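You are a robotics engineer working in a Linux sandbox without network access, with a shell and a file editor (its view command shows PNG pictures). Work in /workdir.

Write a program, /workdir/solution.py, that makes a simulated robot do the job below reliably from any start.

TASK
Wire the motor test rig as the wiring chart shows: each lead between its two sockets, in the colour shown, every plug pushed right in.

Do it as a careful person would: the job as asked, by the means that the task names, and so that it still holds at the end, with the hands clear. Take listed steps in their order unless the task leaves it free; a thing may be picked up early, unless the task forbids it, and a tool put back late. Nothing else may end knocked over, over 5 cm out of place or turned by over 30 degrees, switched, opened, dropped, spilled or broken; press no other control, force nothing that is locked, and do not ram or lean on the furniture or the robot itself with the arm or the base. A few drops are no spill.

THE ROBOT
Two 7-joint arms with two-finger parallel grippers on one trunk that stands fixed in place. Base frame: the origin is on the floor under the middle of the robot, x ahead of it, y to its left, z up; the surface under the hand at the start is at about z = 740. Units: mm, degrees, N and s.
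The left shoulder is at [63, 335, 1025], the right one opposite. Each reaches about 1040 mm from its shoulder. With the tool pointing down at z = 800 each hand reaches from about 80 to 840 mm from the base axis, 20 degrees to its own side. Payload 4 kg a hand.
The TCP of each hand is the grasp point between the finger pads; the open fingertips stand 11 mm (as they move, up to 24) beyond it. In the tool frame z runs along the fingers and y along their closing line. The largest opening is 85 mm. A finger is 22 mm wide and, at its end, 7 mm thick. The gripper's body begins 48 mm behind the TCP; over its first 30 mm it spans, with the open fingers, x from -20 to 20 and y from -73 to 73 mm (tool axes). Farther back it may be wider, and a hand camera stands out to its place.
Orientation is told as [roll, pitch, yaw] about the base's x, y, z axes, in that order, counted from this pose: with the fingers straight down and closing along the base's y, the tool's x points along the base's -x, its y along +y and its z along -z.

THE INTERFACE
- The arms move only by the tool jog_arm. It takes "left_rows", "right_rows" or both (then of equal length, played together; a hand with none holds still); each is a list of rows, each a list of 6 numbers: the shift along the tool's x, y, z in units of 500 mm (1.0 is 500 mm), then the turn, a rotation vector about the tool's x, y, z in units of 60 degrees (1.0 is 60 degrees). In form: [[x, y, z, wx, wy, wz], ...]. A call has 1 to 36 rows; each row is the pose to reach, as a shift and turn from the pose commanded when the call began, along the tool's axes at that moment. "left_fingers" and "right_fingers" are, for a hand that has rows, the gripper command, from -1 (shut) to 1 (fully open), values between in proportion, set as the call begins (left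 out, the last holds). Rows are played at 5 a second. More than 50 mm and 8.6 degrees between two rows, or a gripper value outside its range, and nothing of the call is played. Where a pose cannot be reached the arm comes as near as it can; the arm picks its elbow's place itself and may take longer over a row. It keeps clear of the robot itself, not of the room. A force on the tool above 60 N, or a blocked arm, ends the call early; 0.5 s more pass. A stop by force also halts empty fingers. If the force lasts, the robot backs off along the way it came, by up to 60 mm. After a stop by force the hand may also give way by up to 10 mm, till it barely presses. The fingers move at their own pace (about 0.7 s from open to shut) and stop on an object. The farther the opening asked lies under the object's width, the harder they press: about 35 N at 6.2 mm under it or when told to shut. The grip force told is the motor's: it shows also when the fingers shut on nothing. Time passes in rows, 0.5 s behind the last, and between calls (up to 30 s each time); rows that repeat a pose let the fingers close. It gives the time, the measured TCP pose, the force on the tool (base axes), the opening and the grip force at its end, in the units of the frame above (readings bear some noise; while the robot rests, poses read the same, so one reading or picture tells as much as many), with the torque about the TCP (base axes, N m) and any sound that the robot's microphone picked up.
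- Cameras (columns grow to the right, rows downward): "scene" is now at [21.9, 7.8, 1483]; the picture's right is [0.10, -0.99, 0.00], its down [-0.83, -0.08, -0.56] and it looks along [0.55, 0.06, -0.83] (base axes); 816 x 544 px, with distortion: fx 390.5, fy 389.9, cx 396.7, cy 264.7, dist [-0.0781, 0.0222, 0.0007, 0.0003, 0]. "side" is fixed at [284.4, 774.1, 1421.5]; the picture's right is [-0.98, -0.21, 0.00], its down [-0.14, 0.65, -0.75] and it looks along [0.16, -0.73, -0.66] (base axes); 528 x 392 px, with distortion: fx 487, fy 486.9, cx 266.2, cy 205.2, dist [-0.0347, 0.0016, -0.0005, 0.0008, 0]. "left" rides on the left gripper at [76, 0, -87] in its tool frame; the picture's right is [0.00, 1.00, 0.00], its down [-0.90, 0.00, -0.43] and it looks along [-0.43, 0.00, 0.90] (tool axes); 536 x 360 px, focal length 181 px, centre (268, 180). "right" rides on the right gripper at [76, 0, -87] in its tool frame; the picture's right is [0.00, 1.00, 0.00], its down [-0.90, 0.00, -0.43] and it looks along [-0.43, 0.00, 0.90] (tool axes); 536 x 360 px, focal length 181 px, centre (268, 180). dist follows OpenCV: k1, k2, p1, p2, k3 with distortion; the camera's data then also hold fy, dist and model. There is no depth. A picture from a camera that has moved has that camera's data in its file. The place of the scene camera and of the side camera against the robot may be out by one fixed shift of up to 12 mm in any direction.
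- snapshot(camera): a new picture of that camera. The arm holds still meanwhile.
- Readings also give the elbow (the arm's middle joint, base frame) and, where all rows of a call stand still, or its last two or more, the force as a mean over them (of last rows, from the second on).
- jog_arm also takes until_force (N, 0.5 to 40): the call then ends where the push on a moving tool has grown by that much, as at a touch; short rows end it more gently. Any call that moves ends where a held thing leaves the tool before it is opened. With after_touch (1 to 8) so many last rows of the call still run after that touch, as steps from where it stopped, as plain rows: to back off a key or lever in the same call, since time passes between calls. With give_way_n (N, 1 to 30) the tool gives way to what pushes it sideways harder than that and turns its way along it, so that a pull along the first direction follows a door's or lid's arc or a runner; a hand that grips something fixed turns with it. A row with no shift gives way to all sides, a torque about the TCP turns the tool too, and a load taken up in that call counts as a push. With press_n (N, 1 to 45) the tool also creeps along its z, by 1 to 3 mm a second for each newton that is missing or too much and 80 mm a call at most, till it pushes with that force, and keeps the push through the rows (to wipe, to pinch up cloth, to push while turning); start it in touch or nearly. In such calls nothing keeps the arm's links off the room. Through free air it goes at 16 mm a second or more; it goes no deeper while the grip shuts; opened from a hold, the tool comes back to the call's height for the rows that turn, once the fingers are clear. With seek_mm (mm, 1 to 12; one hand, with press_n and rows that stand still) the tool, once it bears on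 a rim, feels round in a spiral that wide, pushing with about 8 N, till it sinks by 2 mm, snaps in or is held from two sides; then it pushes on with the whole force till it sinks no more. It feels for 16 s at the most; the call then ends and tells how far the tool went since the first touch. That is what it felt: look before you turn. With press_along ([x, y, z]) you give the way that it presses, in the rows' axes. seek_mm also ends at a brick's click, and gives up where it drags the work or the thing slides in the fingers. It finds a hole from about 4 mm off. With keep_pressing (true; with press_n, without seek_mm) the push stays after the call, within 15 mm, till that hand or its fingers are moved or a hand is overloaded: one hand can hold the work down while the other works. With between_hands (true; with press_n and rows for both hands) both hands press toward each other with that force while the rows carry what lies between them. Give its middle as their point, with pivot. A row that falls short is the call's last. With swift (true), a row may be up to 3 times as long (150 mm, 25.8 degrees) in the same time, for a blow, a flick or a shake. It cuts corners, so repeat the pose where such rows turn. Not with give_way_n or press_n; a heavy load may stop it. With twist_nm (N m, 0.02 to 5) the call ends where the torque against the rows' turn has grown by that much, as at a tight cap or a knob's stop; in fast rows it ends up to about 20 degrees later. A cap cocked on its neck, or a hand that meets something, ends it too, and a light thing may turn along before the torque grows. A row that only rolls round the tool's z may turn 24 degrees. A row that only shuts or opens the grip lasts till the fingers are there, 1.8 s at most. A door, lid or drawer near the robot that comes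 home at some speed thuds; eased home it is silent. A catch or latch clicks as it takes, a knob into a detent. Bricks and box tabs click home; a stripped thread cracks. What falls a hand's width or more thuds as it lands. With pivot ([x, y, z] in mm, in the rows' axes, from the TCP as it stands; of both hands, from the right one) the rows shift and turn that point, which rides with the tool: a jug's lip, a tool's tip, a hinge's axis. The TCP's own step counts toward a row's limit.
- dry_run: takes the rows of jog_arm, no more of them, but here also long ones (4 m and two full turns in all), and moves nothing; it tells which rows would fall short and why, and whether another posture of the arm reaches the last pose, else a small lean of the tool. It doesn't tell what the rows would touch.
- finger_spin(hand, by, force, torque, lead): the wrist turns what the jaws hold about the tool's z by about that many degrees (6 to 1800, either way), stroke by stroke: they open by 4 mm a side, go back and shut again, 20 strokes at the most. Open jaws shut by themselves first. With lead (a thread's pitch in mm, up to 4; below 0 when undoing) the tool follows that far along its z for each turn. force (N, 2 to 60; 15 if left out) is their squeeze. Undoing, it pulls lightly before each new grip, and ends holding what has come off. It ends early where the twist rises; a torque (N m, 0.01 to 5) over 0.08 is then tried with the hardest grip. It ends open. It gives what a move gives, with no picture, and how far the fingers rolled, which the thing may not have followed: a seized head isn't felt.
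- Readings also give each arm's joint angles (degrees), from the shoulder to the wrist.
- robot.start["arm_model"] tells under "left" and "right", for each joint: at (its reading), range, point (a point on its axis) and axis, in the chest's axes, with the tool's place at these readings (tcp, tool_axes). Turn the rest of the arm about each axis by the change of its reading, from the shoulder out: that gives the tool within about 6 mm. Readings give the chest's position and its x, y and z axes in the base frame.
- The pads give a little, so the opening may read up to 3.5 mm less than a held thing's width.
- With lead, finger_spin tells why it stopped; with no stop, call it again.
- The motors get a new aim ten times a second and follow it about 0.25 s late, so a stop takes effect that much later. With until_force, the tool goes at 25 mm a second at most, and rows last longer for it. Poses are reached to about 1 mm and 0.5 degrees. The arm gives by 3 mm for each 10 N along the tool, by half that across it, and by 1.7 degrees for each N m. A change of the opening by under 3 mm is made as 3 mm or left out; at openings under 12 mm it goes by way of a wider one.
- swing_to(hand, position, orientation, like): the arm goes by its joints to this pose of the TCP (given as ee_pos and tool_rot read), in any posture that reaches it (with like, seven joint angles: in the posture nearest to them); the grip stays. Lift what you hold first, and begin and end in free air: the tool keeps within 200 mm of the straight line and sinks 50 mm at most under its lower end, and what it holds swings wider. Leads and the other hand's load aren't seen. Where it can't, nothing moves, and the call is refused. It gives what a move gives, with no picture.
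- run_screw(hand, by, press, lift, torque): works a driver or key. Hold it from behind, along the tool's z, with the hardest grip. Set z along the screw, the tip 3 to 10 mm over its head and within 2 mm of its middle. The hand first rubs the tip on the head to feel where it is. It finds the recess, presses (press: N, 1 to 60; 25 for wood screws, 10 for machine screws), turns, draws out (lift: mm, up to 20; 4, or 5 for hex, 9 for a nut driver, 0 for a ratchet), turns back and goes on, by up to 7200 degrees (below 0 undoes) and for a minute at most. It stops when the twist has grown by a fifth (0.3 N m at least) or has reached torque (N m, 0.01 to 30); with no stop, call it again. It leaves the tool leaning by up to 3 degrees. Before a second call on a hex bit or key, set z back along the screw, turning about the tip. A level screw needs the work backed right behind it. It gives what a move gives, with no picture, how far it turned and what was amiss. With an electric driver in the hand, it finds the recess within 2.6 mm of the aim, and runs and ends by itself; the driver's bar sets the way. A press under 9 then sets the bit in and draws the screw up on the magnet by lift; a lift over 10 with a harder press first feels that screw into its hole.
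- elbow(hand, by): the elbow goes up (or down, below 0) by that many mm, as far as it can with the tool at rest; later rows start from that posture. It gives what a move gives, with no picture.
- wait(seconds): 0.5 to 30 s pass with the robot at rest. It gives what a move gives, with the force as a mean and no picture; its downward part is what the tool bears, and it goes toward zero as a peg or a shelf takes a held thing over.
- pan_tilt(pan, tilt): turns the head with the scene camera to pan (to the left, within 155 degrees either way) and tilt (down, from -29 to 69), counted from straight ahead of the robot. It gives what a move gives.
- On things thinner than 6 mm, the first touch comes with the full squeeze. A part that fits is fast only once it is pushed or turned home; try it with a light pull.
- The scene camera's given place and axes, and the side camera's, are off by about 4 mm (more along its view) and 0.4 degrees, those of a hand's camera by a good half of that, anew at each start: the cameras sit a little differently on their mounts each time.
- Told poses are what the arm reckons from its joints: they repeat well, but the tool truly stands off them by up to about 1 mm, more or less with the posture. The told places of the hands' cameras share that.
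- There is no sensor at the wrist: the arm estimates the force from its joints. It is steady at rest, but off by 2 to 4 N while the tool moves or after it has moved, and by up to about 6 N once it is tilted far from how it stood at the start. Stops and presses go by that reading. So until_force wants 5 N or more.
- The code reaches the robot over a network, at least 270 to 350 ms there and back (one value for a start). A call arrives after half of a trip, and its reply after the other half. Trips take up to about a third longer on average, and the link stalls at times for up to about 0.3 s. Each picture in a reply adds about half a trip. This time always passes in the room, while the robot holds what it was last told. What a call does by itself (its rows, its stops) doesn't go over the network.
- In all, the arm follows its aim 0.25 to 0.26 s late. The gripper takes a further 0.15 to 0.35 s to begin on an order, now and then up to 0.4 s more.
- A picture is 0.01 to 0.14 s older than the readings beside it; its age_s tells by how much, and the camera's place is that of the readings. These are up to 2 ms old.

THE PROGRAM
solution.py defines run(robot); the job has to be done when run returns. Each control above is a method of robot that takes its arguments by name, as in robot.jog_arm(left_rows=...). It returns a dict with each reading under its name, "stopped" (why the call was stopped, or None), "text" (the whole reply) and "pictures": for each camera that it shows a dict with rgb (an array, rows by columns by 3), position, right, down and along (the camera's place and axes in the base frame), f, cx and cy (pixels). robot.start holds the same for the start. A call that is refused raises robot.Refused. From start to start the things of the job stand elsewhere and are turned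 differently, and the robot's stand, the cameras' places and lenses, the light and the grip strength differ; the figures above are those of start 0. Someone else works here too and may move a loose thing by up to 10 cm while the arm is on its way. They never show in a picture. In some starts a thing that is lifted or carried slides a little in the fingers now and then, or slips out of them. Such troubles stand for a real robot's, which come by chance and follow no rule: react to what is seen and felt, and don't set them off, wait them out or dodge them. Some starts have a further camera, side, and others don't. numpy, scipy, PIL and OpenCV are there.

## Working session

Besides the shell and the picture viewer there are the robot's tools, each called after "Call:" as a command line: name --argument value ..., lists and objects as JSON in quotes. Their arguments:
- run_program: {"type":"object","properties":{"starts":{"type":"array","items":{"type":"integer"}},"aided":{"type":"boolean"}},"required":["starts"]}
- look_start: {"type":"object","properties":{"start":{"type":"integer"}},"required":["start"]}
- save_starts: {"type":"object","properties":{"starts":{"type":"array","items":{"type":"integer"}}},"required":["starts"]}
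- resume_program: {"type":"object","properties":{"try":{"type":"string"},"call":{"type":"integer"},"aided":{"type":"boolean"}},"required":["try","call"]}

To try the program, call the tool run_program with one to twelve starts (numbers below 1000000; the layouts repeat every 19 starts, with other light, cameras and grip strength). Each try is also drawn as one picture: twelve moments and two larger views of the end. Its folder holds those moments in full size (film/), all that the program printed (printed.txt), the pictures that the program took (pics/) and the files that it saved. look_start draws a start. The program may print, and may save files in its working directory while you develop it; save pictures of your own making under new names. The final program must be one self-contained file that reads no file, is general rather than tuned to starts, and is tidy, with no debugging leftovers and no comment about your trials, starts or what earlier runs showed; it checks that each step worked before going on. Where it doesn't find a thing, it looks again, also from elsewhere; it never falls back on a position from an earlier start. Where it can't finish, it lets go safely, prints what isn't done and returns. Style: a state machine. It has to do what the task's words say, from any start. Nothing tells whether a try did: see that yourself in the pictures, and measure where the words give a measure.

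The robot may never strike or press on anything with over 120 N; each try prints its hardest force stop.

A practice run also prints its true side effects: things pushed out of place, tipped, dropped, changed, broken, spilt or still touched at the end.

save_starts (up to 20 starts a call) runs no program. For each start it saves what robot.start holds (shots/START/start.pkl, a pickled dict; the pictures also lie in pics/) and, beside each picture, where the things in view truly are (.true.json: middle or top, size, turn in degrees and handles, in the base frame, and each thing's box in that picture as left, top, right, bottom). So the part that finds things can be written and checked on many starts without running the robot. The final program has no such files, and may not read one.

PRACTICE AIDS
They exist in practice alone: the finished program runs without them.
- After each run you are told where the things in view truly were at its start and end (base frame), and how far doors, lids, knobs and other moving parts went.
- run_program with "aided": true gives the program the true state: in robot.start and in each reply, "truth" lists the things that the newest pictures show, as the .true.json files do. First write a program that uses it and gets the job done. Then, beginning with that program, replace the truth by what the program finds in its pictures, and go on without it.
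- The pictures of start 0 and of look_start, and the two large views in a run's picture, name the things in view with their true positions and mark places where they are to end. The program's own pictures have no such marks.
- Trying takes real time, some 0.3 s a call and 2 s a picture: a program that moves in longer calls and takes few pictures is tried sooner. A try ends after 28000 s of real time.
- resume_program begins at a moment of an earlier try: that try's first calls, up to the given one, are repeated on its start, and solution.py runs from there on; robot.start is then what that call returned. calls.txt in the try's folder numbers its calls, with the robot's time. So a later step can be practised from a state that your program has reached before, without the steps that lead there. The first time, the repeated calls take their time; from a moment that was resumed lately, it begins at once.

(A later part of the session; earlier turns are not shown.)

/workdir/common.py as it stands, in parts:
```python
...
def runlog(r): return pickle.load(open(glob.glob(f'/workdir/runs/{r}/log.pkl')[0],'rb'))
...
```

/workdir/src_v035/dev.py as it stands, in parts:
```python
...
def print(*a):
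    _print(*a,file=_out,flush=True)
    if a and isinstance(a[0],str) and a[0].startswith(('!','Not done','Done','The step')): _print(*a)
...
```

Call:
run_program --starts '[399,400,401,402,403,404,405,406,407,408,409,414]'

```text
start 399: the program ran to its end; ended at 642 s after 284 calls; force stops 0; side effects: none; picture: runs/035_start399/film.png
truly, at the start (base frame, mm): yellow lead middle [396.0, 383.0, 748.0]; yellow plug middle [376.0, 280.0, 766.0], turned 90.0 degrees; yellow plug middle [416.0, 280.0, 766.0], turned 90.0 degrees; blue lead middle [476.0, 383.0, 748.0]; blue plug middle [456.0, 280.0, 766.0], turned 90.0 degrees; blue plug middle [496.0, 280.0, 766.0], turned 90.0 degrees; black lead middle [556.0, 383.0, 748.0]; black plug middle [536.0, 280.0, 766.0], turned 90.0 degrees; black plug middle [576.0, 280.0, 766.0], turned 90.0 degrees; red lead middle [636.0, 383.0, 748.0]; red plug middle [616.0, 280.0, 766.0], turned 90.0 degrees; red plug middle [656.0, 280.0, 766.0], turned 90.0 degrees; yellow lead middle [396.0, -172.0, 748.0]; yellow plug middle [376.0, -70.0, 766.0], turned -90.0 degrees; yellow plug middle [416.0, -70.0, 766.0], turned -90.0 degrees; blue lead middle [476.0, -173.0, 748.0]
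truly, at the end (base frame, mm): yellow lead middle [429.0, 281.0, 768.0]; yellow plug middle [476.0, 216.0, 783.0], turned 163.0 degrees; yellow plug middle [528.0, 213.0, 783.0], turned 158.0 degrees; blue lead middle [440.0, 255.0, 770.0]; blue plug middle [473.0, 173.0, 783.0], turned 128.0 degrees; blue plug middle [525.0, 169.0, 783.0], turned 125.0 degrees; black lead middle [526.0, 264.0, 769.0]; black plug middle [573.0, 166.0, 783.0], turned 128.0 degrees; black plug middle [619.0, 207.0, 783.0], turned 148.0 degrees; red lead middle [591.0, 235.0, 783.0]; red plug middle [617.0, 164.0, 783.0], turned 120.0 degrees; red plug middle [613.0, 114.0, 783.0], turned 108.0 degrees; yellow lead middle [418.0, -29.0, 768.0]; yellow plug middle [463.0, 17.0, 783.0], turned -165.0 degrees; yellow plug middle [518.0, 58.0, 783.0], turned -137.0 degrees; blue lead middle [417.0, -37.0, 768.0]
Done: every lead is wired.

start 400: the program ran to its end; ended at 772 s after 351 calls; force stops 0; side effects: none; picture: runs/035_start400/film.png
truly, at the start (base frame, mm): yellow lead middle [546.0, 183.0, 748.0]; yellow plug middle [526.0, 80.0, 766.0], turned 90.0 degrees; yellow plug middle [566.0, 80.0, 766.0], turned 90.0 degrees; blue lead middle [626.0, 183.0, 748.0]; blue plug middle [606.0, 80.0, 766.0], turned 90.0 degrees; blue plug middle [646.0, 80.0, 766.0], turned 90.0 degrees; black lead middle [706.0, 183.0, 748.0]; black plug middle [686.0, 80.0, 766.0], turned 90.0 degrees; black plug middle [726.0, 80.0, 766.0], turned 90.0 degrees; red lead middle [786.0, 183.0, 748.0]; red plug middle [766.0, 80.0, 766.0], turned 90.0 degrees; red plug middle [806.0, 80.0, 766.0], turned 90.0 degrees; yellow lead middle [546.0, -372.0, 748.0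]; yellow plug middle [526.0, -270.0, 766.0], turned -90.0 degrees; yellow plug middle [566.0, -270.0, 766.0], turned -90.0 degrees; blue lead middle [626.0, -373.0, 748.0]
truly, at the end (base frame, mm): yellow lead middle [531.0, 67.0, 762.0]; yellow plug middle [584.0, 7.0, 783.0], turned 159.0 degrees; yellow plug middle [636.0, 7.0, 782.0], turned 158.0 degrees; blue lead middle [568.0, 59.0, 781.0]; blue plug middle [584.0, -37.0, 783.0], turned 117.0 degrees; blue plug middle [636.0, -37.0, 783.0], turned 112.0 degrees; black lead middle [641.0, 66.0, 769.0]; black plug middle [684.0, -37.0, 783.0], turned 120.0 degrees; black plug middle [728.0, 7.0, 782.0], turned 121.0 degrees; red lead middle [709.0, 34.0, 784.0]; red plug middle [728.0, -37.0, 783.0], turned 115.0 degrees; red plug middle [728.0, -87.0, 783.0], turned 124.0 degrees; yellow lead middle [550.0, -245.0, 768.0]; yellow plug middle [584.0, -193.0, 783.0], turned -157.0 degrees; yellow plug middle [636.0, -149.0, 783.0], turned -134.0 degrees; blue lead middle [551.0, -256.0, 768.0]
Done: every lead is wired.

start 401: the program ran to its end; ended at 637 s after 284 calls; force stops 0; side effects: none; picture: runs/035_start401/film.png
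truly, at the start (base frame, mm): yellow lead middle [496.0, 183.0, 748.0]; yellow plug middle [476.0, 80.0, 766.0], turned 90.0 degrees; yellow plug middle [516.0, 80.0, 766.0], turned 90.0 degrees; blue lead middle [576.0, 183.0, 748.0]; blue plug middle [556.0, 80.0, 766.0], turned 90.0 degrees; blue plug middle [596.0, 80.0, 766.0], turned 90.0 degrees; black lead middle [656.0, 183.0, 748.0]; black plug middle [636.0, 80.0, 766.0], turned 90.0 degrees; black plug middle [676.0, 80.0, 766.0], turned 90.0 degrees; red lead middle [736.0, 183.0, 748.0]; red plug middle [716.0, 80.0, 766.0], turned 90.0 degrees; red plug middle [756.0, 80.0, 766.0], turned 90.0 degrees; yellow lead middle [496.0, -372.0, 748.0]; yellow plug middle [476.0, -270.0, 766.0], turned -90.0 degrees; yellow plug middle [516.0, -270.0, 766.0], turned -90.0 degrees; blue lead middle [576.0, -373.0, 748.0]
truly, at the end (base frame, mm): yellow lead middle [475.0, 66.0, 762.0]; yellow plug middle [520.0, -2.0, 783.0], turned 149.0 degrees; yellow plug middle [572.0, -3.0, 783.0], turned 155.0 degrees; blue lead middle [510.0, 52.0, 783.0]; blue plug middle [519.0, -46.0, 783.0], turned 115.0 degrees; blue plug middle [571.0, -47.0, 783.0], turned 111.0 degrees; black lead middle [580.0, 57.0, 770.0]; black plug middle [619.0, -48.0, 783.0], turned 115.0 degrees; black plug middle [664.0, -6.0, 782.0], turned 117.0 degrees; red lead middle [650.0, 22.0, 783.0]; red plug middle [663.0, -50.0, 783.0], turned 114.0 degrees; red plug middle [662.0, -100.0, 783.0], turned 120.0 degrees; yellow lead middle [487.0, -259.0, 768.0]; yellow plug middle [515.0, -202.0, 783.0], turned -150.0 degrees; yellow plug middle [568.0, -159.0, 783.0], turned -136.0 degrees; blue lead middle [481.0, -264.0, 768.0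]
Done: every lead is wired.

start 402: the program ran to its end; ended at 657 s after 288 calls; force stops 0; side effects: none; picture: runs/035_start402/film.png
truly, at the start (base frame, mm): yellow lead middle [446.0, 333.0, 748.0]; yellow plug middle [426.0, 230.0, 766.0], turned 90.0 degrees; yellow plug middle [466.0, 230.0, 766.0], turned 90.0 degrees; blue lead middle [526.0, 333.0, 748.0]; blue plug middle [506.0, 230.0, 766.0], turned 90.0 degrees; blue plug middle [546.0, 230.0, 766.0], turned 90.0 degrees; black lead middle [606.0, 333.0, 748.0]; black plug middle [586.0, 230.0, 766.0], turned 90.0 degrees; black plug middle [626.0, 230.0, 766.0], turned 90.0 degrees; red lead middle [686.0, 333.0, 748.0]; red plug middle [666.0, 230.0, 766.0], turned 90.0 degrees; red plug middle [706.0, 230.0, 766.0], turned 90.0 degrees; yellow lead middle [446.0, -222.0, 748.0]; yellow plug middle [426.0, -120.0, 766.0], turned -90.0 degrees; yellow plug middle [466.0, -120.0, 766.0], turned -90.0 degrees; blue lead middle [526.0, -223.0, 748.0]
truly, at the end (base frame, mm): yellow lead middle [455.0, 207.0, 769.0]; yellow plug middle [508.0, 148.0, 783.0], turned 166.0 degrees; yellow plug middle [560.0, 151.0, 783.0], turned 169.0 degrees; blue lead middle [468.0, 184.0, 773.0]; blue plug middle [510.0, 104.0, 783.0], turned 122.0 degrees; blue plug middle [562.0, 107.0, 783.0], turned 129.0 degrees; black lead middle [555.0, 203.0, 770.0]; black plug middle [610.0, 109.0, 783.0], turned 132.0 degrees; black plug middle [652.0, 156.0, 783.0], turned 141.0 degrees; red lead middle [635.0, 182.0, 775.0]; red plug middle [654.0, 112.0, 783.0], turned 118.0 degrees; red plug middle [657.0, 62.0, 783.0], turned 117.0 degrees; yellow lead middle [477.0,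 -98.0, 770.0]; yellow plug middle [519.0, -52.0, 783.0], turned -165.0 degrees; yellow plug middle [568.0, -5.0, 783.0], turned -131.0 degrees; blue lead middle [470.0, -102.0, 766.0]
Done: every lead is wired.

start 403: the program ran to its end; ended at 682 s after 291 calls; force stops 0; side effects: none; picture: runs/035_start403/film.png
truly, at the start (base frame, mm): yellow lead middle [496.0, 283.0, 748.0]; yellow plug middle [476.0, 180.0, 766.0], turned 90.0 degrees; yellow plug middle [516.0, 180.0, 766.0], turned 90.0 degrees; blue lead middle [576.0, 283.0, 748.0]; blue plug middle [556.0, 180.0, 766.0], turned 90.0 degrees; blue plug middle [596.0, 180.0, 766.0], turned 90.0 degrees; black lead middle [656.0, 283.0, 748.0]; black plug middle [636.0, 180.0, 766.0], turned 90.0 degrees; black plug middle [676.0, 180.0, 766.0], turned 90.0 degrees; red lead middle [736.0, 283.0, 748.0]; red plug middle [716.0, 180.0, 766.0], turned 90.0 degrees; red plug middle [756.0, 180.0, 766.0], turned 90.0 degrees; yellow lead middle [496.0, -272.0, 748.0]; yellow plug middle [476.0, -170.0, 766.0], turned -90.0 degrees; yellow plug middle [516.0, -170.0, 766.0], turned -90.0 degrees; blue lead middle [576.0, -273.0, 748.0]
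truly, at the end (base frame, mm): yellow lead middle [515.0, 174.0, 769.0]; yellow plug middle [563.0, 111.0, 783.0], turned 164.0 degrees; yellow plug middle [615.0, 107.0, 783.0], turned 161.0 degrees; blue lead middle [525.0, 148.0, 771.0]; blue plug middle [560.0, 67.0, 783.0], turned 122.0 degrees; blue plug middle [612.0, 63.0, 783.0], turned 126.0 degrees; black lead middle [616.0, 160.0, 769.0]; black plug middle [660.0, 60.0, 783.0], turned 132.0 degrees; black plug middle [706.0, 101.0, 783.0], turned 141.0 degrees; red lead middle [682.0, 129.0, 784.0]; red plug middle [703.0, 57.0, 783.0], turned 115.0 degrees; red plug middle [700.0, 7.0, 783.0], turned 113.0 degrees; yellow lead middle [510.0, -138.0, 768.0]; yellow plug middle [550.0, -89.0, 783.0], turned -162.0 degrees; yellow plug middle [604.0, -49.0, 783.0], turned -137.0 degrees; blue lead middle [512.0, -150.0, 769.0]
Done: every lead is wired.

start 404: the program ran to its end; ended at 634 s after 286 calls; force stops 0; side effects: none; picture: runs/035_start404/film.png
truly, at the start (base frame, mm): yellow lead middle [396.0, 383.0, 748.0]; yellow plug middle [376.0, 280.0, 766.0], turned 90.0 degrees; yellow plug middle [416.0, 280.0, 766.0], turned 90.0 degrees; blue lead middle [476.0, 383.0, 748.0]; blue plug middle [456.0, 280.0, 766.0], turned 90.0 degrees; blue plug middle [496.0, 280.0, 766.0], turned 90.0 degrees; black lead middle [556.0, 383.0, 748.0]; black plug middle [536.0, 280.0, 766.0], turned 90.0 degrees; black plug middle [576.0, 280.0, 766.0], turned 90.0 degrees; red lead middle [636.0, 383.0, 748.0]; red plug middle [616.0, 280.0, 766.0], turned 90.0 degrees; red plug middle [656.0, 280.0, 766.0], turned 90.0 degrees; yellow lead middle [396.0, -172.0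, 748.0]; yellow plug middle [376.0, -70.0, 766.0], turned -90.0 degrees; yellow plug middle [416.0, -70.0, 766.0], turned -90.0 degrees; blue lead middle [476.0, -173.0, 748.0]
truly, at the end (base frame, mm): yellow lead middle [370.0, 284.0, 759.0]; yellow plug middle [397.0, 197.0, 783.0], turned 134.0 degrees; yellow plug middle [449.0, 202.0, 782.0], turned 142.0 degrees; blue lead middle [383.0, 251.0, 774.0]; blue plug middle [402.0, 153.0, 783.0], turned 121.0 degrees; blue plug middle [453.0, 159.0, 783.0], turned 121.0 degrees; black lead middle [456.0, 270.0, 767.0]; black plug middle [501.0, 164.0, 783.0], turned 122.0 degrees; black plug middle [540.0, 212.0, 783.0], turned 121.0 degrees; red lead middle [529.0, 240.0, 782.0]; red plug middle [545.0, 168.0, 783.0], turned 122.0 degrees; red plug middle [550.0, 119.0, 783.0], turned 118.0 degrees; yellow lead middle [390.0, -57.0, 768.0]; yellow plug middle [418.0, -2.0, 783.0], turned -151.0 degrees; yellow plug middle [465.0, 47.0, 783.0], turned -137.0 degrees; blue lead middle [391.0, -68.0, 768.0]
Done: every lead is wired.

start 405: the program ran to its end; ended at 614 s after 285 calls; force stops 0; side effects: none; picture: runs/035_start405/film.png
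truly, at the start (base frame, mm): yellow lead middle [496.0, 283.0, 748.0]; yellow plug middle [476.0, 180.0, 766.0], turned 90.0 degrees; yellow plug middle [516.0, 180.0, 766.0], turned 90.0 degrees; blue lead middle [576.0, 282.0, 748.0]; blue plug middle [556.0, 180.0, 766.0], turned 90.0 degrees; blue plug middle [596.0, 180.0, 766.0], turned 90.0 degrees; black lead middle [656.0, 283.0, 748.0]; black plug middle [636.0, 180.0, 766.0], turned 90.0 degrees; black plug middle [676.0, 180.0, 766.0], turned 90.0 degrees; red lead middle [736.0, 283.0, 748.0]; red plug middle [716.0, 180.0, 766.0], turned 90.0 degrees; red plug middle [756.0, 180.0, 766.0], turned 90.0 degrees; yellow lead middle [496.0, -273.0, 748.0]; yellow plug middle [476.0, -170.0, 766.0], turned -90.0 degrees; yellow plug middle [516.0, -170.0, 766.0], turned -90.0 degrees; blue lead middle [576.0, -273.0, 748.0]
truly, at the end (base frame, mm): yellow lead middle [477.0, 182.0, 759.0]; yellow plug middle [511.0, 102.0, 783.0], turned 144.0 degrees; yellow plug middle [562.0, 104.0, 783.0], turned 144.0 degrees; blue lead middle [494.0, 154.0, 775.0]; blue plug middle [513.0, 58.0, 783.0], turned 117.0 degrees; blue plug middle [564.0, 60.0, 783.0], turned 116.0 degrees; black lead middle [574.0, 170.0, 767.0]; black plug middle [612.0, 63.0, 783.0], turned 117.0 degrees; black plug middle [654.0, 109.0, 783.0], turned 118.0 degrees; red lead middle [644.0, 137.0, 782.0]; red plug middle [656.0, 65.0, 783.0], turned 117.0 degrees; red plug middle [659.0, 15.0, 783.0], turned 117.0 degrees; yellow lead middle [492.0, -155.0, 768.0]; yellow plug middle [520.0, -98.0, 783.0], turned -151.0 degrees; yellow plug middle [570.0, -51.0, 783.0], turned -128.0 degrees; blue lead middle [489.0, -163.0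, 768.0]
Done: every lead is wired.

start 406: the program ran to its end; ended at 651 s after 285 calls; force stops 0; side effects: none; picture: runs/035_start406/film.png
truly, at the start (base frame, mm): yellow lead middle [496.0, 333.0, 748.0]; yellow plug middle [476.0, 230.0, 766.0], turned 90.0 degrees; yellow plug middle [516.0, 230.0, 766.0], turned 90.0 degrees; blue lead middle [576.0, 333.0, 748.0]; blue plug middle [556.0, 230.0, 766.0], turned 90.0 degrees; blue plug middle [596.0, 230.0, 766.0], turned 90.0 degrees; black lead middle [656.0, 333.0, 748.0]; black plug middle [636.0, 230.0, 766.0], turned 90.0 degrees; black plug middle [676.0, 230.0, 766.0], turned 90.0 degrees; red lead middle [736.0, 333.0, 748.0]; red plug middle [716.0, 230.0, 766.0], turned 90.0 degrees; red plug middle [756.0, 230.0, 766.0], turned 90.0 degrees; yellow lead middle [496.0, -222.0, 748.0]; yellow plug middle [476.0, -120.0, 766.0], turned -90.0 degrees; yellow plug middle [516.0, -120.0, 766.0], turned -90.0 degrees; blue lead middle [576.0, -223.0, 748.0]
truly, at the end (base frame, mm): yellow lead middle [496.0, 225.0, 763.0]; yellow plug middle [548.0, 169.0, 783.0], turned 163.0 degrees; yellow plug middle [600.0, 164.0, 783.0], turned 162.0 degrees; blue lead middle [531.0, 220.0, 779.0]; blue plug middle [544.0, 125.0, 783.0], turned 114.0 degrees; blue plug middle [596.0, 120.0, 783.0], turned 118.0 degrees; black lead middle [604.0, 218.0, 769.0]; black plug middle [643.0, 115.0, 783.0], turned 124.0 degrees; black plug middle [691.0, 155.0, 782.0], turned 130.0 degrees; red lead middle [673.0, 185.0, 782.0]; red plug middle [687.0, 111.0, 783.0], turned 111.0 degrees; red plug middle [682.0, 61.0, 783.0], turned 109.0 degrees; yellow lead middle [497.0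, -88.0, 771.0]; yellow plug middle [529.0, -30.0, 783.0], turned -150.0 degrees; yellow plug middle [585.0, 9.0, 783.0], turned -136.0 degrees; blue lead middle [490.0, -90.0, 770.0]
Done: every lead is wired.

start 407: the program ran to its end; ended at 637 s after 286 calls; force stops 0; side effects: none; picture: runs/035_start407/film.png
truly, at the start (base frame, mm): yellow lead middle [396.0, 383.0, 748.0]; yellow plug middle [376.0, 280.0, 766.0], turned 90.0 degrees; yellow plug middle [416.0, 280.0, 766.0], turned 90.0 degrees; blue lead middle [476.0, 383.0, 748.0]; blue plug middle [456.0, 280.0, 766.0], turned 90.0 degrees; blue plug middle [496.0, 280.0, 766.0], turned 90.0 degrees; black lead middle [556.0, 383.0, 748.0]; black plug middle [536.0, 280.0, 766.0], turned 90.0 degrees; black plug middle [576.0, 280.0, 766.0], turned 90.0 degrees; red lead middle [636.0, 383.0, 748.0]; red plug middle [616.0, 280.0, 766.0], turned 90.0 degrees; red plug middle [656.0, 280.0, 766.0], turned 90.0 degrees; yellow lead middle [396.0, -172.0, 748.0]; yellow plug middle [376.0, -70.0, 766.0], turned -90.0 degrees; yellow plug middle [416.0, -70.0, 766.0], turned -90.0 degrees; blue lead middle [476.0, -173.0, 748.0]
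truly, at the end (base frame, mm): yellow lead middle [393.0, 276.0, 763.0]; yellow plug middle [450.0, 224.0, 783.0], turned 167.0 degrees; yellow plug middle [502.0, 223.0, 783.0], turned 167.0 degrees; blue lead middle [436.0, 276.0, 779.0]; blue plug middle [449.0, 180.0, 783.0], turned 115.0 degrees; blue plug middle [501.0, 179.0, 783.0], turned 118.0 degrees; black lead middle [500.0, 276.0, 769.0]; black plug middle [549.0, 178.0, 783.0], turned 126.0 degrees; black plug middle [594.0, 222.0, 783.0], turned 138.0 degrees; red lead middle [577.0, 251.0, 782.0]; red plug middle [593.0, 178.0, 783.0], turned 114.0 degrees; red plug middle [592.0, 128.0, 783.0], turned 111.0 degrees; yellow lead middle [408.0, -26.0, 767.0]; yellow plug middle [447.0, 24.0, 783.0], turned -159.0 degrees; yellow plug middle [499.0, 67.0, 783.0], turned -134.0 degrees; blue lead middle [410.0, -37.0, 770.0]
Done: every lead is wired.

start 408: the program ran to its end; ended at 634 s after 284 calls; force stops 0; side effects: none; picture: runs/035_start408/film.png
truly, at the start (base frame, mm): yellow lead middle [396.0, 333.0, 748.0]; yellow plug middle [376.0, 230.0, 766.0], turned 90.0 degrees; yellow plug middle [416.0, 230.0, 766.0], turned 90.0 degrees; blue lead middle [476.0, 332.0, 748.0]; blue plug middle [456.0, 230.0, 766.0], turned 90.0 degrees; blue plug middle [496.0, 230.0, 766.0], turned 90.0 degrees; black lead middle [556.0, 333.0, 748.0]; black plug middle [536.0, 230.0, 766.0], turned 90.0 degrees; black plug middle [576.0, 230.0, 766.0], turned 90.0 degrees; red lead middle [636.0, 333.0, 748.0]; red plug middle [616.0, 230.0, 766.0], turned 90.0 degrees; red plug middle [656.0, 230.0, 766.0], turned 90.0 degrees; yellow lead middle [396.0, -223.0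, 748.0]; yellow plug middle [376.0, -120.0, 766.0], turned -90.0 degrees; yellow plug middle [416.0, -120.0, 766.0], turned -90.0 degrees; blue lead middle [476.0, -223.0, 748.0]
truly, at the end (base frame, mm): yellow lead middle [406.0, 206.0, 771.0]; yellow plug middle [455.0, 143.0, 783.0], turned 161.0 degrees; yellow plug middle [507.0, 142.0, 783.0], turned 166.0 degrees; blue lead middle [417.0, 181.0, 773.0]; blue plug middle [455.0, 99.0, 783.0], turned 121.0 degrees; blue plug middle [507.0, 98.0, 783.0], turned 125.0 degrees; black lead middle [506.0, 197.0, 770.0]; black plug middle [555.0, 98.0, 783.0], turned 128.0 degrees; black plug middle [599.0, 142.0, 782.0], turned 134.0 degrees; red lead middle [579.0, 170.0, 782.0]; red plug middle [599.0, 98.0, 783.0], turned 116.0 degrees; red plug middle [599.0, 48.0, 783.0], turned 113.0 degrees; yellow lead middle [414.0, -102.0, 766.0]; yellow plug middle [455.0, -57.0, 783.0], turned -168.0 degrees; yellow plug middle [507.0, -13.0, 783.0], turned -133.0 degrees; blue lead middle [411.0, -112.0, 766.0]
Done: every lead is wired.

start 409: the program ran to its end; ended at 643 s after 286 calls; force stops 0; side effects: none; picture: runs/035_start409/film.png
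truly, at the start (base frame, mm): yellow lead middle [496.0, 283.0, 748.0]; yellow plug middle [476.0, 180.0, 766.0], turned 90.0 degrees; yellow plug middle [516.0, 180.0, 766.0], turned 90.0 degrees; blue lead middle [576.0, 283.0, 748.0]; blue plug middle [556.0, 180.0, 766.0], turned 90.0 degrees; blue plug middle [596.0, 180.0, 766.0], turned 90.0 degrees; black lead middle [656.0, 283.0, 748.0]; black plug middle [636.0, 180.0, 766.0], turned 90.0 degrees; black plug middle [676.0, 180.0, 766.0], turned 90.0 degrees; red lead middle [736.0, 283.0, 748.0]; red plug middle [716.0, 180.0, 766.0], turned 90.0 degrees; red plug middle [756.0, 180.0, 766.0], turned 90.0 degrees; yellow lead middle [496.0, -272.0, 748.0]; yellow plug middle [476.0, -170.0, 766.0], turned -90.0 degrees; yellow plug middle [516.0, -170.0, 766.0], turned -90.0 degrees; blue lead middle [576.0, -273.0, 748.0]
truly, at the end (base frame, mm): yellow lead middle [524.0, 161.0, 771.0]; yellow plug middle [578.0, 103.0, 783.0], turned 167.0 degrees; yellow plug middle [630.0, 100.0, 783.0], turned 162.0 degrees; blue lead middle [536.0, 138.0, 772.0]; blue plug middle [575.0, 59.0, 783.0], turned 130.0 degrees; blue plug middle [627.0, 56.0, 783.0], turned 129.0 degrees; black lead middle [629.0, 151.0, 770.0]; black plug middle [675.0, 53.0, 783.0], turned 130.0 degrees; black plug middle [722.0, 95.0, 783.0], turned 145.0 degrees; red lead middle [690.0, 121.0, 783.0]; red plug middle [719.0, 51.0, 783.0], turned 122.0 degrees; red plug middle [716.0, 1.0, 783.0], turned 113.0 degrees; yellow lead middle [520.0, -138.0, 767.0]; yellow plug middle [566.0, -97.0, 783.0], turned -171.0 degrees; yellow plug middle [621.0, -56.0, 783.0], turned -136.0 degrees; blue lead middle [515.0, -145.0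, 767.0]
Done: every lead is wired.

start 414: the program ran to its end; ended at 836 s after 366 calls; force stops 1, the hardest at 60 N; side effects: none; picture: runs/035_start414/film.png
truly, at the start (base frame, mm): yellow lead middle [446.0, 233.0, 748.0]; yellow plug middle [426.0, 130.0, 766.0], turned 90.0 degrees; yellow plug middle [466.0, 130.0, 766.0], turned 90.0 degrees; blue lead middle [526.0, 232.0, 748.0]; blue plug middle [506.0, 130.0, 766.0], turned 90.0 degrees; blue plug middle [546.0, 130.0, 766.0], turned 90.0 degrees; black lead middle [606.0, 233.0, 748.0]; black plug middle [586.0, 130.0, 766.0], turned 90.0 degrees; black plug middle [626.0, 130.0, 766.0], turned 90.0 degrees; red lead middle [642.0, 193.0, 755.0]; red plug middle [660.0, 105.0, 746.0], turned -120.0 degrees; red plug middle [706.0, 130.0, 766.0], turned 90.0 degrees; yellow lead middle [446.0, -323.0, 748.0]; yellow plug middle [426.0, -220.0, 766.0], turned -90.0 degrees; yellow plug middle [466.0, -220.0, 766.0], turned -90.0 degrees; blue lead middle [526.0, -323.0, 748.0]
truly, at the end (base frame, mm): yellow lead middle [433.0, 118.0, 760.0]; yellow plug middle [469.0, 41.0, 783.0], turned 144.0 degrees; yellow plug middle [521.0, 41.0, 782.0], turned 146.0 degrees; blue lead middle [451.0, 92.0, 775.0]; blue plug middle [469.0, -3.0, 783.0], turned 115.0 degrees; blue plug middle [521.0, -3.0, 783.0], turned 118.0 degrees; black lead middle [533.0, 106.0, 769.0]; black plug middle [569.0, -2.0, 783.0], turned 116.0 degrees; black plug middle [613.0, 42.0, 783.0], turned 117.0 degrees; red lead middle [655.0, 40.0, 778.0]; red plug middle [613.0, -2.0, 783.0], turned 117.0 degrees; red plug middle [614.0, -52.0, 783.0], turned 116.0 degrees; yellow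 lead middle [441.0, -215.0, 766.0]; yellow plug middle [470.0, -159.0, 783.0], turned -156.0 degrees; yellow plug middle [522.0, -115.0, 783.0], turned -130.0 degrees; blue lead middle [438.0, -222.0, 765.0]
Done: every lead is wired.
```

```bash
cd /workdir && python - <<'E'
from common import *
L=runlog('028_start224')
for i,(n,k,r) in enumerate(L):
    if n=='jog_arm' and r['stopped'] and 'as much as was asked' not in r['stopped'] and 'sank' not in r['stopped']:
        print(i,k.keys(),r['stopped'][:300])
E
grep -n -B8 -A8 "^! top BATTERY" runs/028_start224/log.txt | cut -c1-200;  grep -n -B8 -A3 "^! top IN" runs/028_start224/log.txt | cut -c1-200; grep -i -n "force\|stop" runs/035_start414/calls.txt | head; python verify.py 035 2>&1 | tail -12
```

```text
190 dict_keys(['press_n', 'press_along', 'give_way_n', 'left_rows']) stopped in row 8 (left hand): the force on the tool passed its limit at 60 N (the readings are from after the stop); the commanded pose is now the measured one
333-RESULT BATTERY + False 9.0 miss [ 1.29 -0.36  0.01] bias [-0.39  0.52 -0.01]
334-  #186 391.0 l [611.5, -4.2, 815.5] [-0.3, 0.5, 61.1] F [-1.4, 1.5, 1.7] o 27.8 j7 83 {'fingers': -0.36} 
335-  #187 392.7 l [608.6, -3.3, 851.4] [0.5, 0.4, 60.7] F [-0.1, 2.5, 1.2] o 27.8 j7 83  
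336-===== seat BATTERY +
337-  #188 395.1 l [614.1, -1.9, 850.9] [0.0, 0.3, 60.3] F [-0.1, 0.2, 0.0] o 0.0 j7 84 {'fingers': -1.0} 
338-  #189 398.1 l [614.8, -1.9, 836.0] [0.1, 0.3, 60.3] F [-0.4, 1.2, 1.5] o 0.0 j7 84 {'l_force': 6} row 11 (left): the force on the tool changed by as much as w
339-top touch [0.76 0.09 7.15]
340-  #190 400.4 l [614.5, -0.5, 829.4] [0.2, 0.2, 60.0] F [-1.6, 2.2, 1.2] o 0.0 j7 84 {'press_n': 22, 'e_way_n': 1} heard: snap | stops so far: 1, the hardest at 60 N | row 8 (left): the force on th
341:! top BATTERY + True 0.5
342-  #191 402.2 l [615.1, -0.5, 874.0] [0.1, 0.2, 60.0] F [0.4, 0.6, 0.2] o 0.0 j7 84  stops so far: 1, the hardest at 60 N
343-===== choose BATTERY +
344-===== find IN
345-  #192 405.6 l [714.3, 143.4, 839.5] [0.1, 0.2, 60.0] F [0.4, 2.2, 1.5] o 26.6 j7 100 {'fingers': -0.36} stops so far: 1, the hardest at 60 N
346-  #193 snapshot left
347-plug [705.64 130.56 757.84] [-1.08  0.42 -0.  ] 0.66 cord 55.0
348-===== pick IN
349-  #194 408.6 l [705.7, 130.0, 822.6] [0.2, -0.1, 20.0] F [-0.3, 1.4, -0.2] o 26.6 j7 135  stops so far: 1, the hardest at 60 N
371-RESULT IN False 10.9 miss [-1.02  1.84 -0.14] bias [-0.39  0.52 -0.01]
372-  #206 444.6 l [611.9, -49.8, 814.5] [-2.9, 2.7, 80.6] F [-0.5, 0.6, 1.5] o 27.8 j7 61 {'fingers': -0.36} stops so far: 1, the hardest at 60 N
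373-  #207 446.2 l [608.7, -47.8, 849.0] [-2.0, 2.2, 80.7] F [-0.5, 2.8, -1.5] o 27.8 j7 61  stops so far: 1, the hardest at 60 N
374-===== seat IN
375-  #208 448.5 l [614.2, -51.1, 851.0] [-0.1, 0.2, 59.7] F [0.2, 2.0, -0.6] o 0.0 j7 81 {'fingers': -1.0} stops so far: 1, the hardest at 60 N
376-  #209 451.8 l [615.3, -52.3, 835.0] [-0.1, 0.1, 59.7] F [0.1, 0.8, 1.8] o 0.0 j7 81 {'l_force': 6} stops so far: 1, the hardest at 60 N | row 12 (left): the force on the tool changed by as much a
377-top touch [ 0.84 -0.36  6.15]
378-  #210 454.2 l [615.5, -51.9, 829.5] [-0.8, 0.2, 59.7] F [-1.5, 2.3, 17.3] o 0.0 j7 80 {'press_n': 22, 'e_way_n': 1} heard: snap | stops so far: 1, the hardest at 60 N
379:! top IN True 0.6
380-  #211 455.9 l [614.0, -50.4, 861.1] [-0.2, 0.3, 59.7] F [-0.1, 0.9, -0.5] o 0.0 j7 81  stops so far: 1, the hardest at 60 N
381-===== choose IN
382-===== inspect None
035_start399 rise mm [-0.6, 0.7, -0.4, -1.4, -1.1, -0.4, -1.2, -0.2, -0.1, 0.3, -0.6, -0.0, -0.9, 0.6, -0.2, 0.0] min score 0.50
035_start400 rise mm [0.1, 0.2, -2.9, -1.7, -0.6, -0.1, -0.5, -0.4, -0.7, -0.8, -1.1, -0.7, -1.0, -0.4, -0.4, -0.6] min score 0.57
035_start401 rise mm [-0.8, 0.8, 1.0, -1.0, -1.2, 0.1, -1.0, -0.3, -0.6, -1.5, -1.4, -0.9, -1.6, -0.3, -0.3, 0.3] min score 0.61
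035_start402 rise mm [-1.4, 1.4, -0.4, -1.0, -1.1, 0.3, -0.1, -0.8, 0.5, -0.4, -0.8, -0.2, -1.0, -0.2, -0.1, -0.9] min score 0.54
035_start403 rise mm [-0.6, 0.5, 0.5, -1.6, -1.5, -0.3, 1.4, -0.1, -0.6, -0.5, -0.4, -0.5, -0.7, -0.3, -0.6, -0.8] min score 0.51
035_start404 rise mm [-2.1, 0.4, -0.5, -1.3, 0.3, -0.4, -2.0, -0.5, -0.4, -0.7, -1.0, -0.3, -1.2, -0.2, -0.7, -1.1] min score 0.52
035_start405 rise mm [-1.8, 1.1, -0.5, -1.1, -0.1, -0.1, -1.7, -0.3, -0.3, -0.6, -0.5, -0.2, -0.9, 0.1, -0.1, -0.8] min score 0.52
035_start406 rise mm [0.1, 0.3, 0.0, -1.3, -1.6, -0.7, -0.7, -0.9, -0.4, -0.4, -0.8, -0.4, -0.5, -0.0, -0.8, -0.8] min score 0.49
035_start407 rise mm [-1.1, 0.6, 3.8, -0.7, -0.7, -0.2, -0.7, -0.4, -0.4, -0.7, -0.8, -0.9, -0.8, -0.2, -0.4, -0.6] min score 0.65
035_start408 rise mm [-1.2, 0.5, 3.6, -1.2, -1.0, -0.2, -0.2, -0.4, 0.5, -0.3, -0.4, -0.4, -0.1, -0.0, 0.1, -0.2] min score 0.59
035_start409 rise mm [-0.2, 0.5, 0.5, -1.1, -1.3, -0.0, -0.6, 0.2, -0.4, -0.2, -0.3, 0.7, -0.7, 0.1, -0.2, -0.2] min score 0.57
035_start414 rise mm [-1.4, 0.7, 1.2, -0.9, -0.8, -0.5, -0.8, -0.7, -0.5, -0.8, -0.9, -0.3, -0.9, 0.1, -0.4, -1.1] min score 0.61
```

View /workdir/v/a.png

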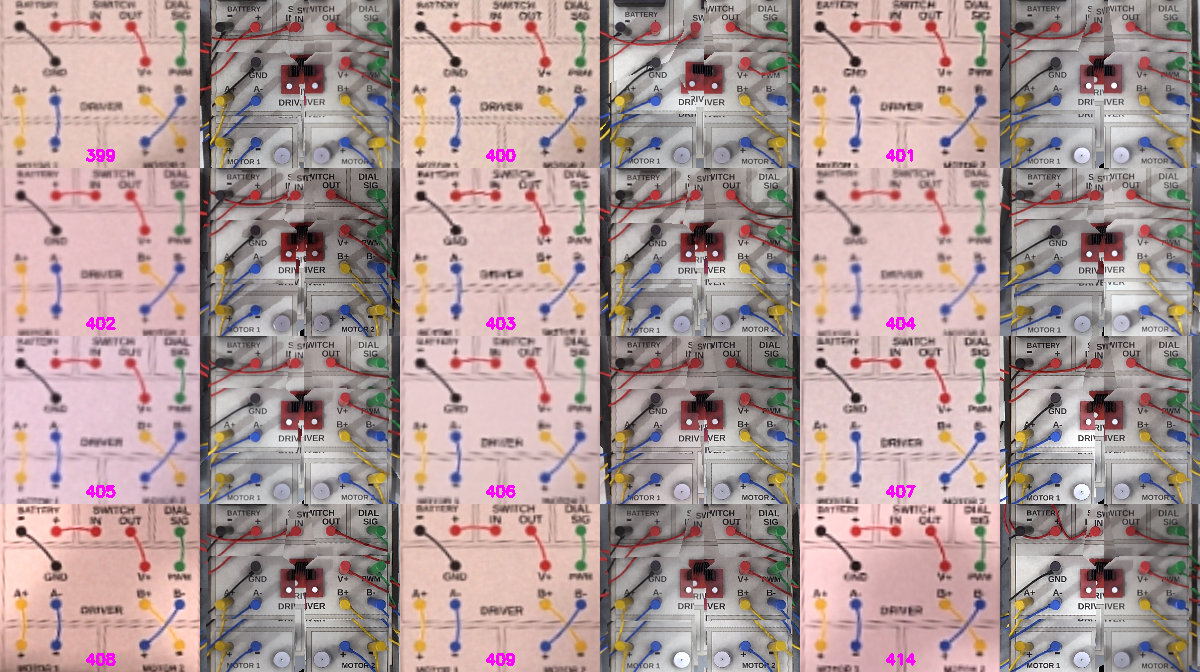

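```bash
cd /workdir && cmp solution.py solution_v035.py && echo same && wc -l solution.py && grep -n "#D\|open(\|np.save\|imwrite\|pickle" solution.py | head; ls | head -80
```

```text
same
1518 solution.py
an1.py
an2.py
an3.py
an4.py
base.py
common.py
full.py
held.pkl
held_data.py
lib.py
log.txt
mk.sh
pics
poses.py
pseq.py
pv.py
pz.py
runs
sh.py
shots
sl.py
solution.py
solution_v019.py
solution_v020.py
solution_v022.py
solution_v029.py
solution_v035.py
src
src_v014
src_v017
src_v019
src_v020
src_v022
src_v029
src_v035
st.py
start0
t1.py
t10.py
t11.py
t2.py
t3.py
t4.py
t5.py
t6.py
t7.py
t8.py
t9.py
v
verify.py
```

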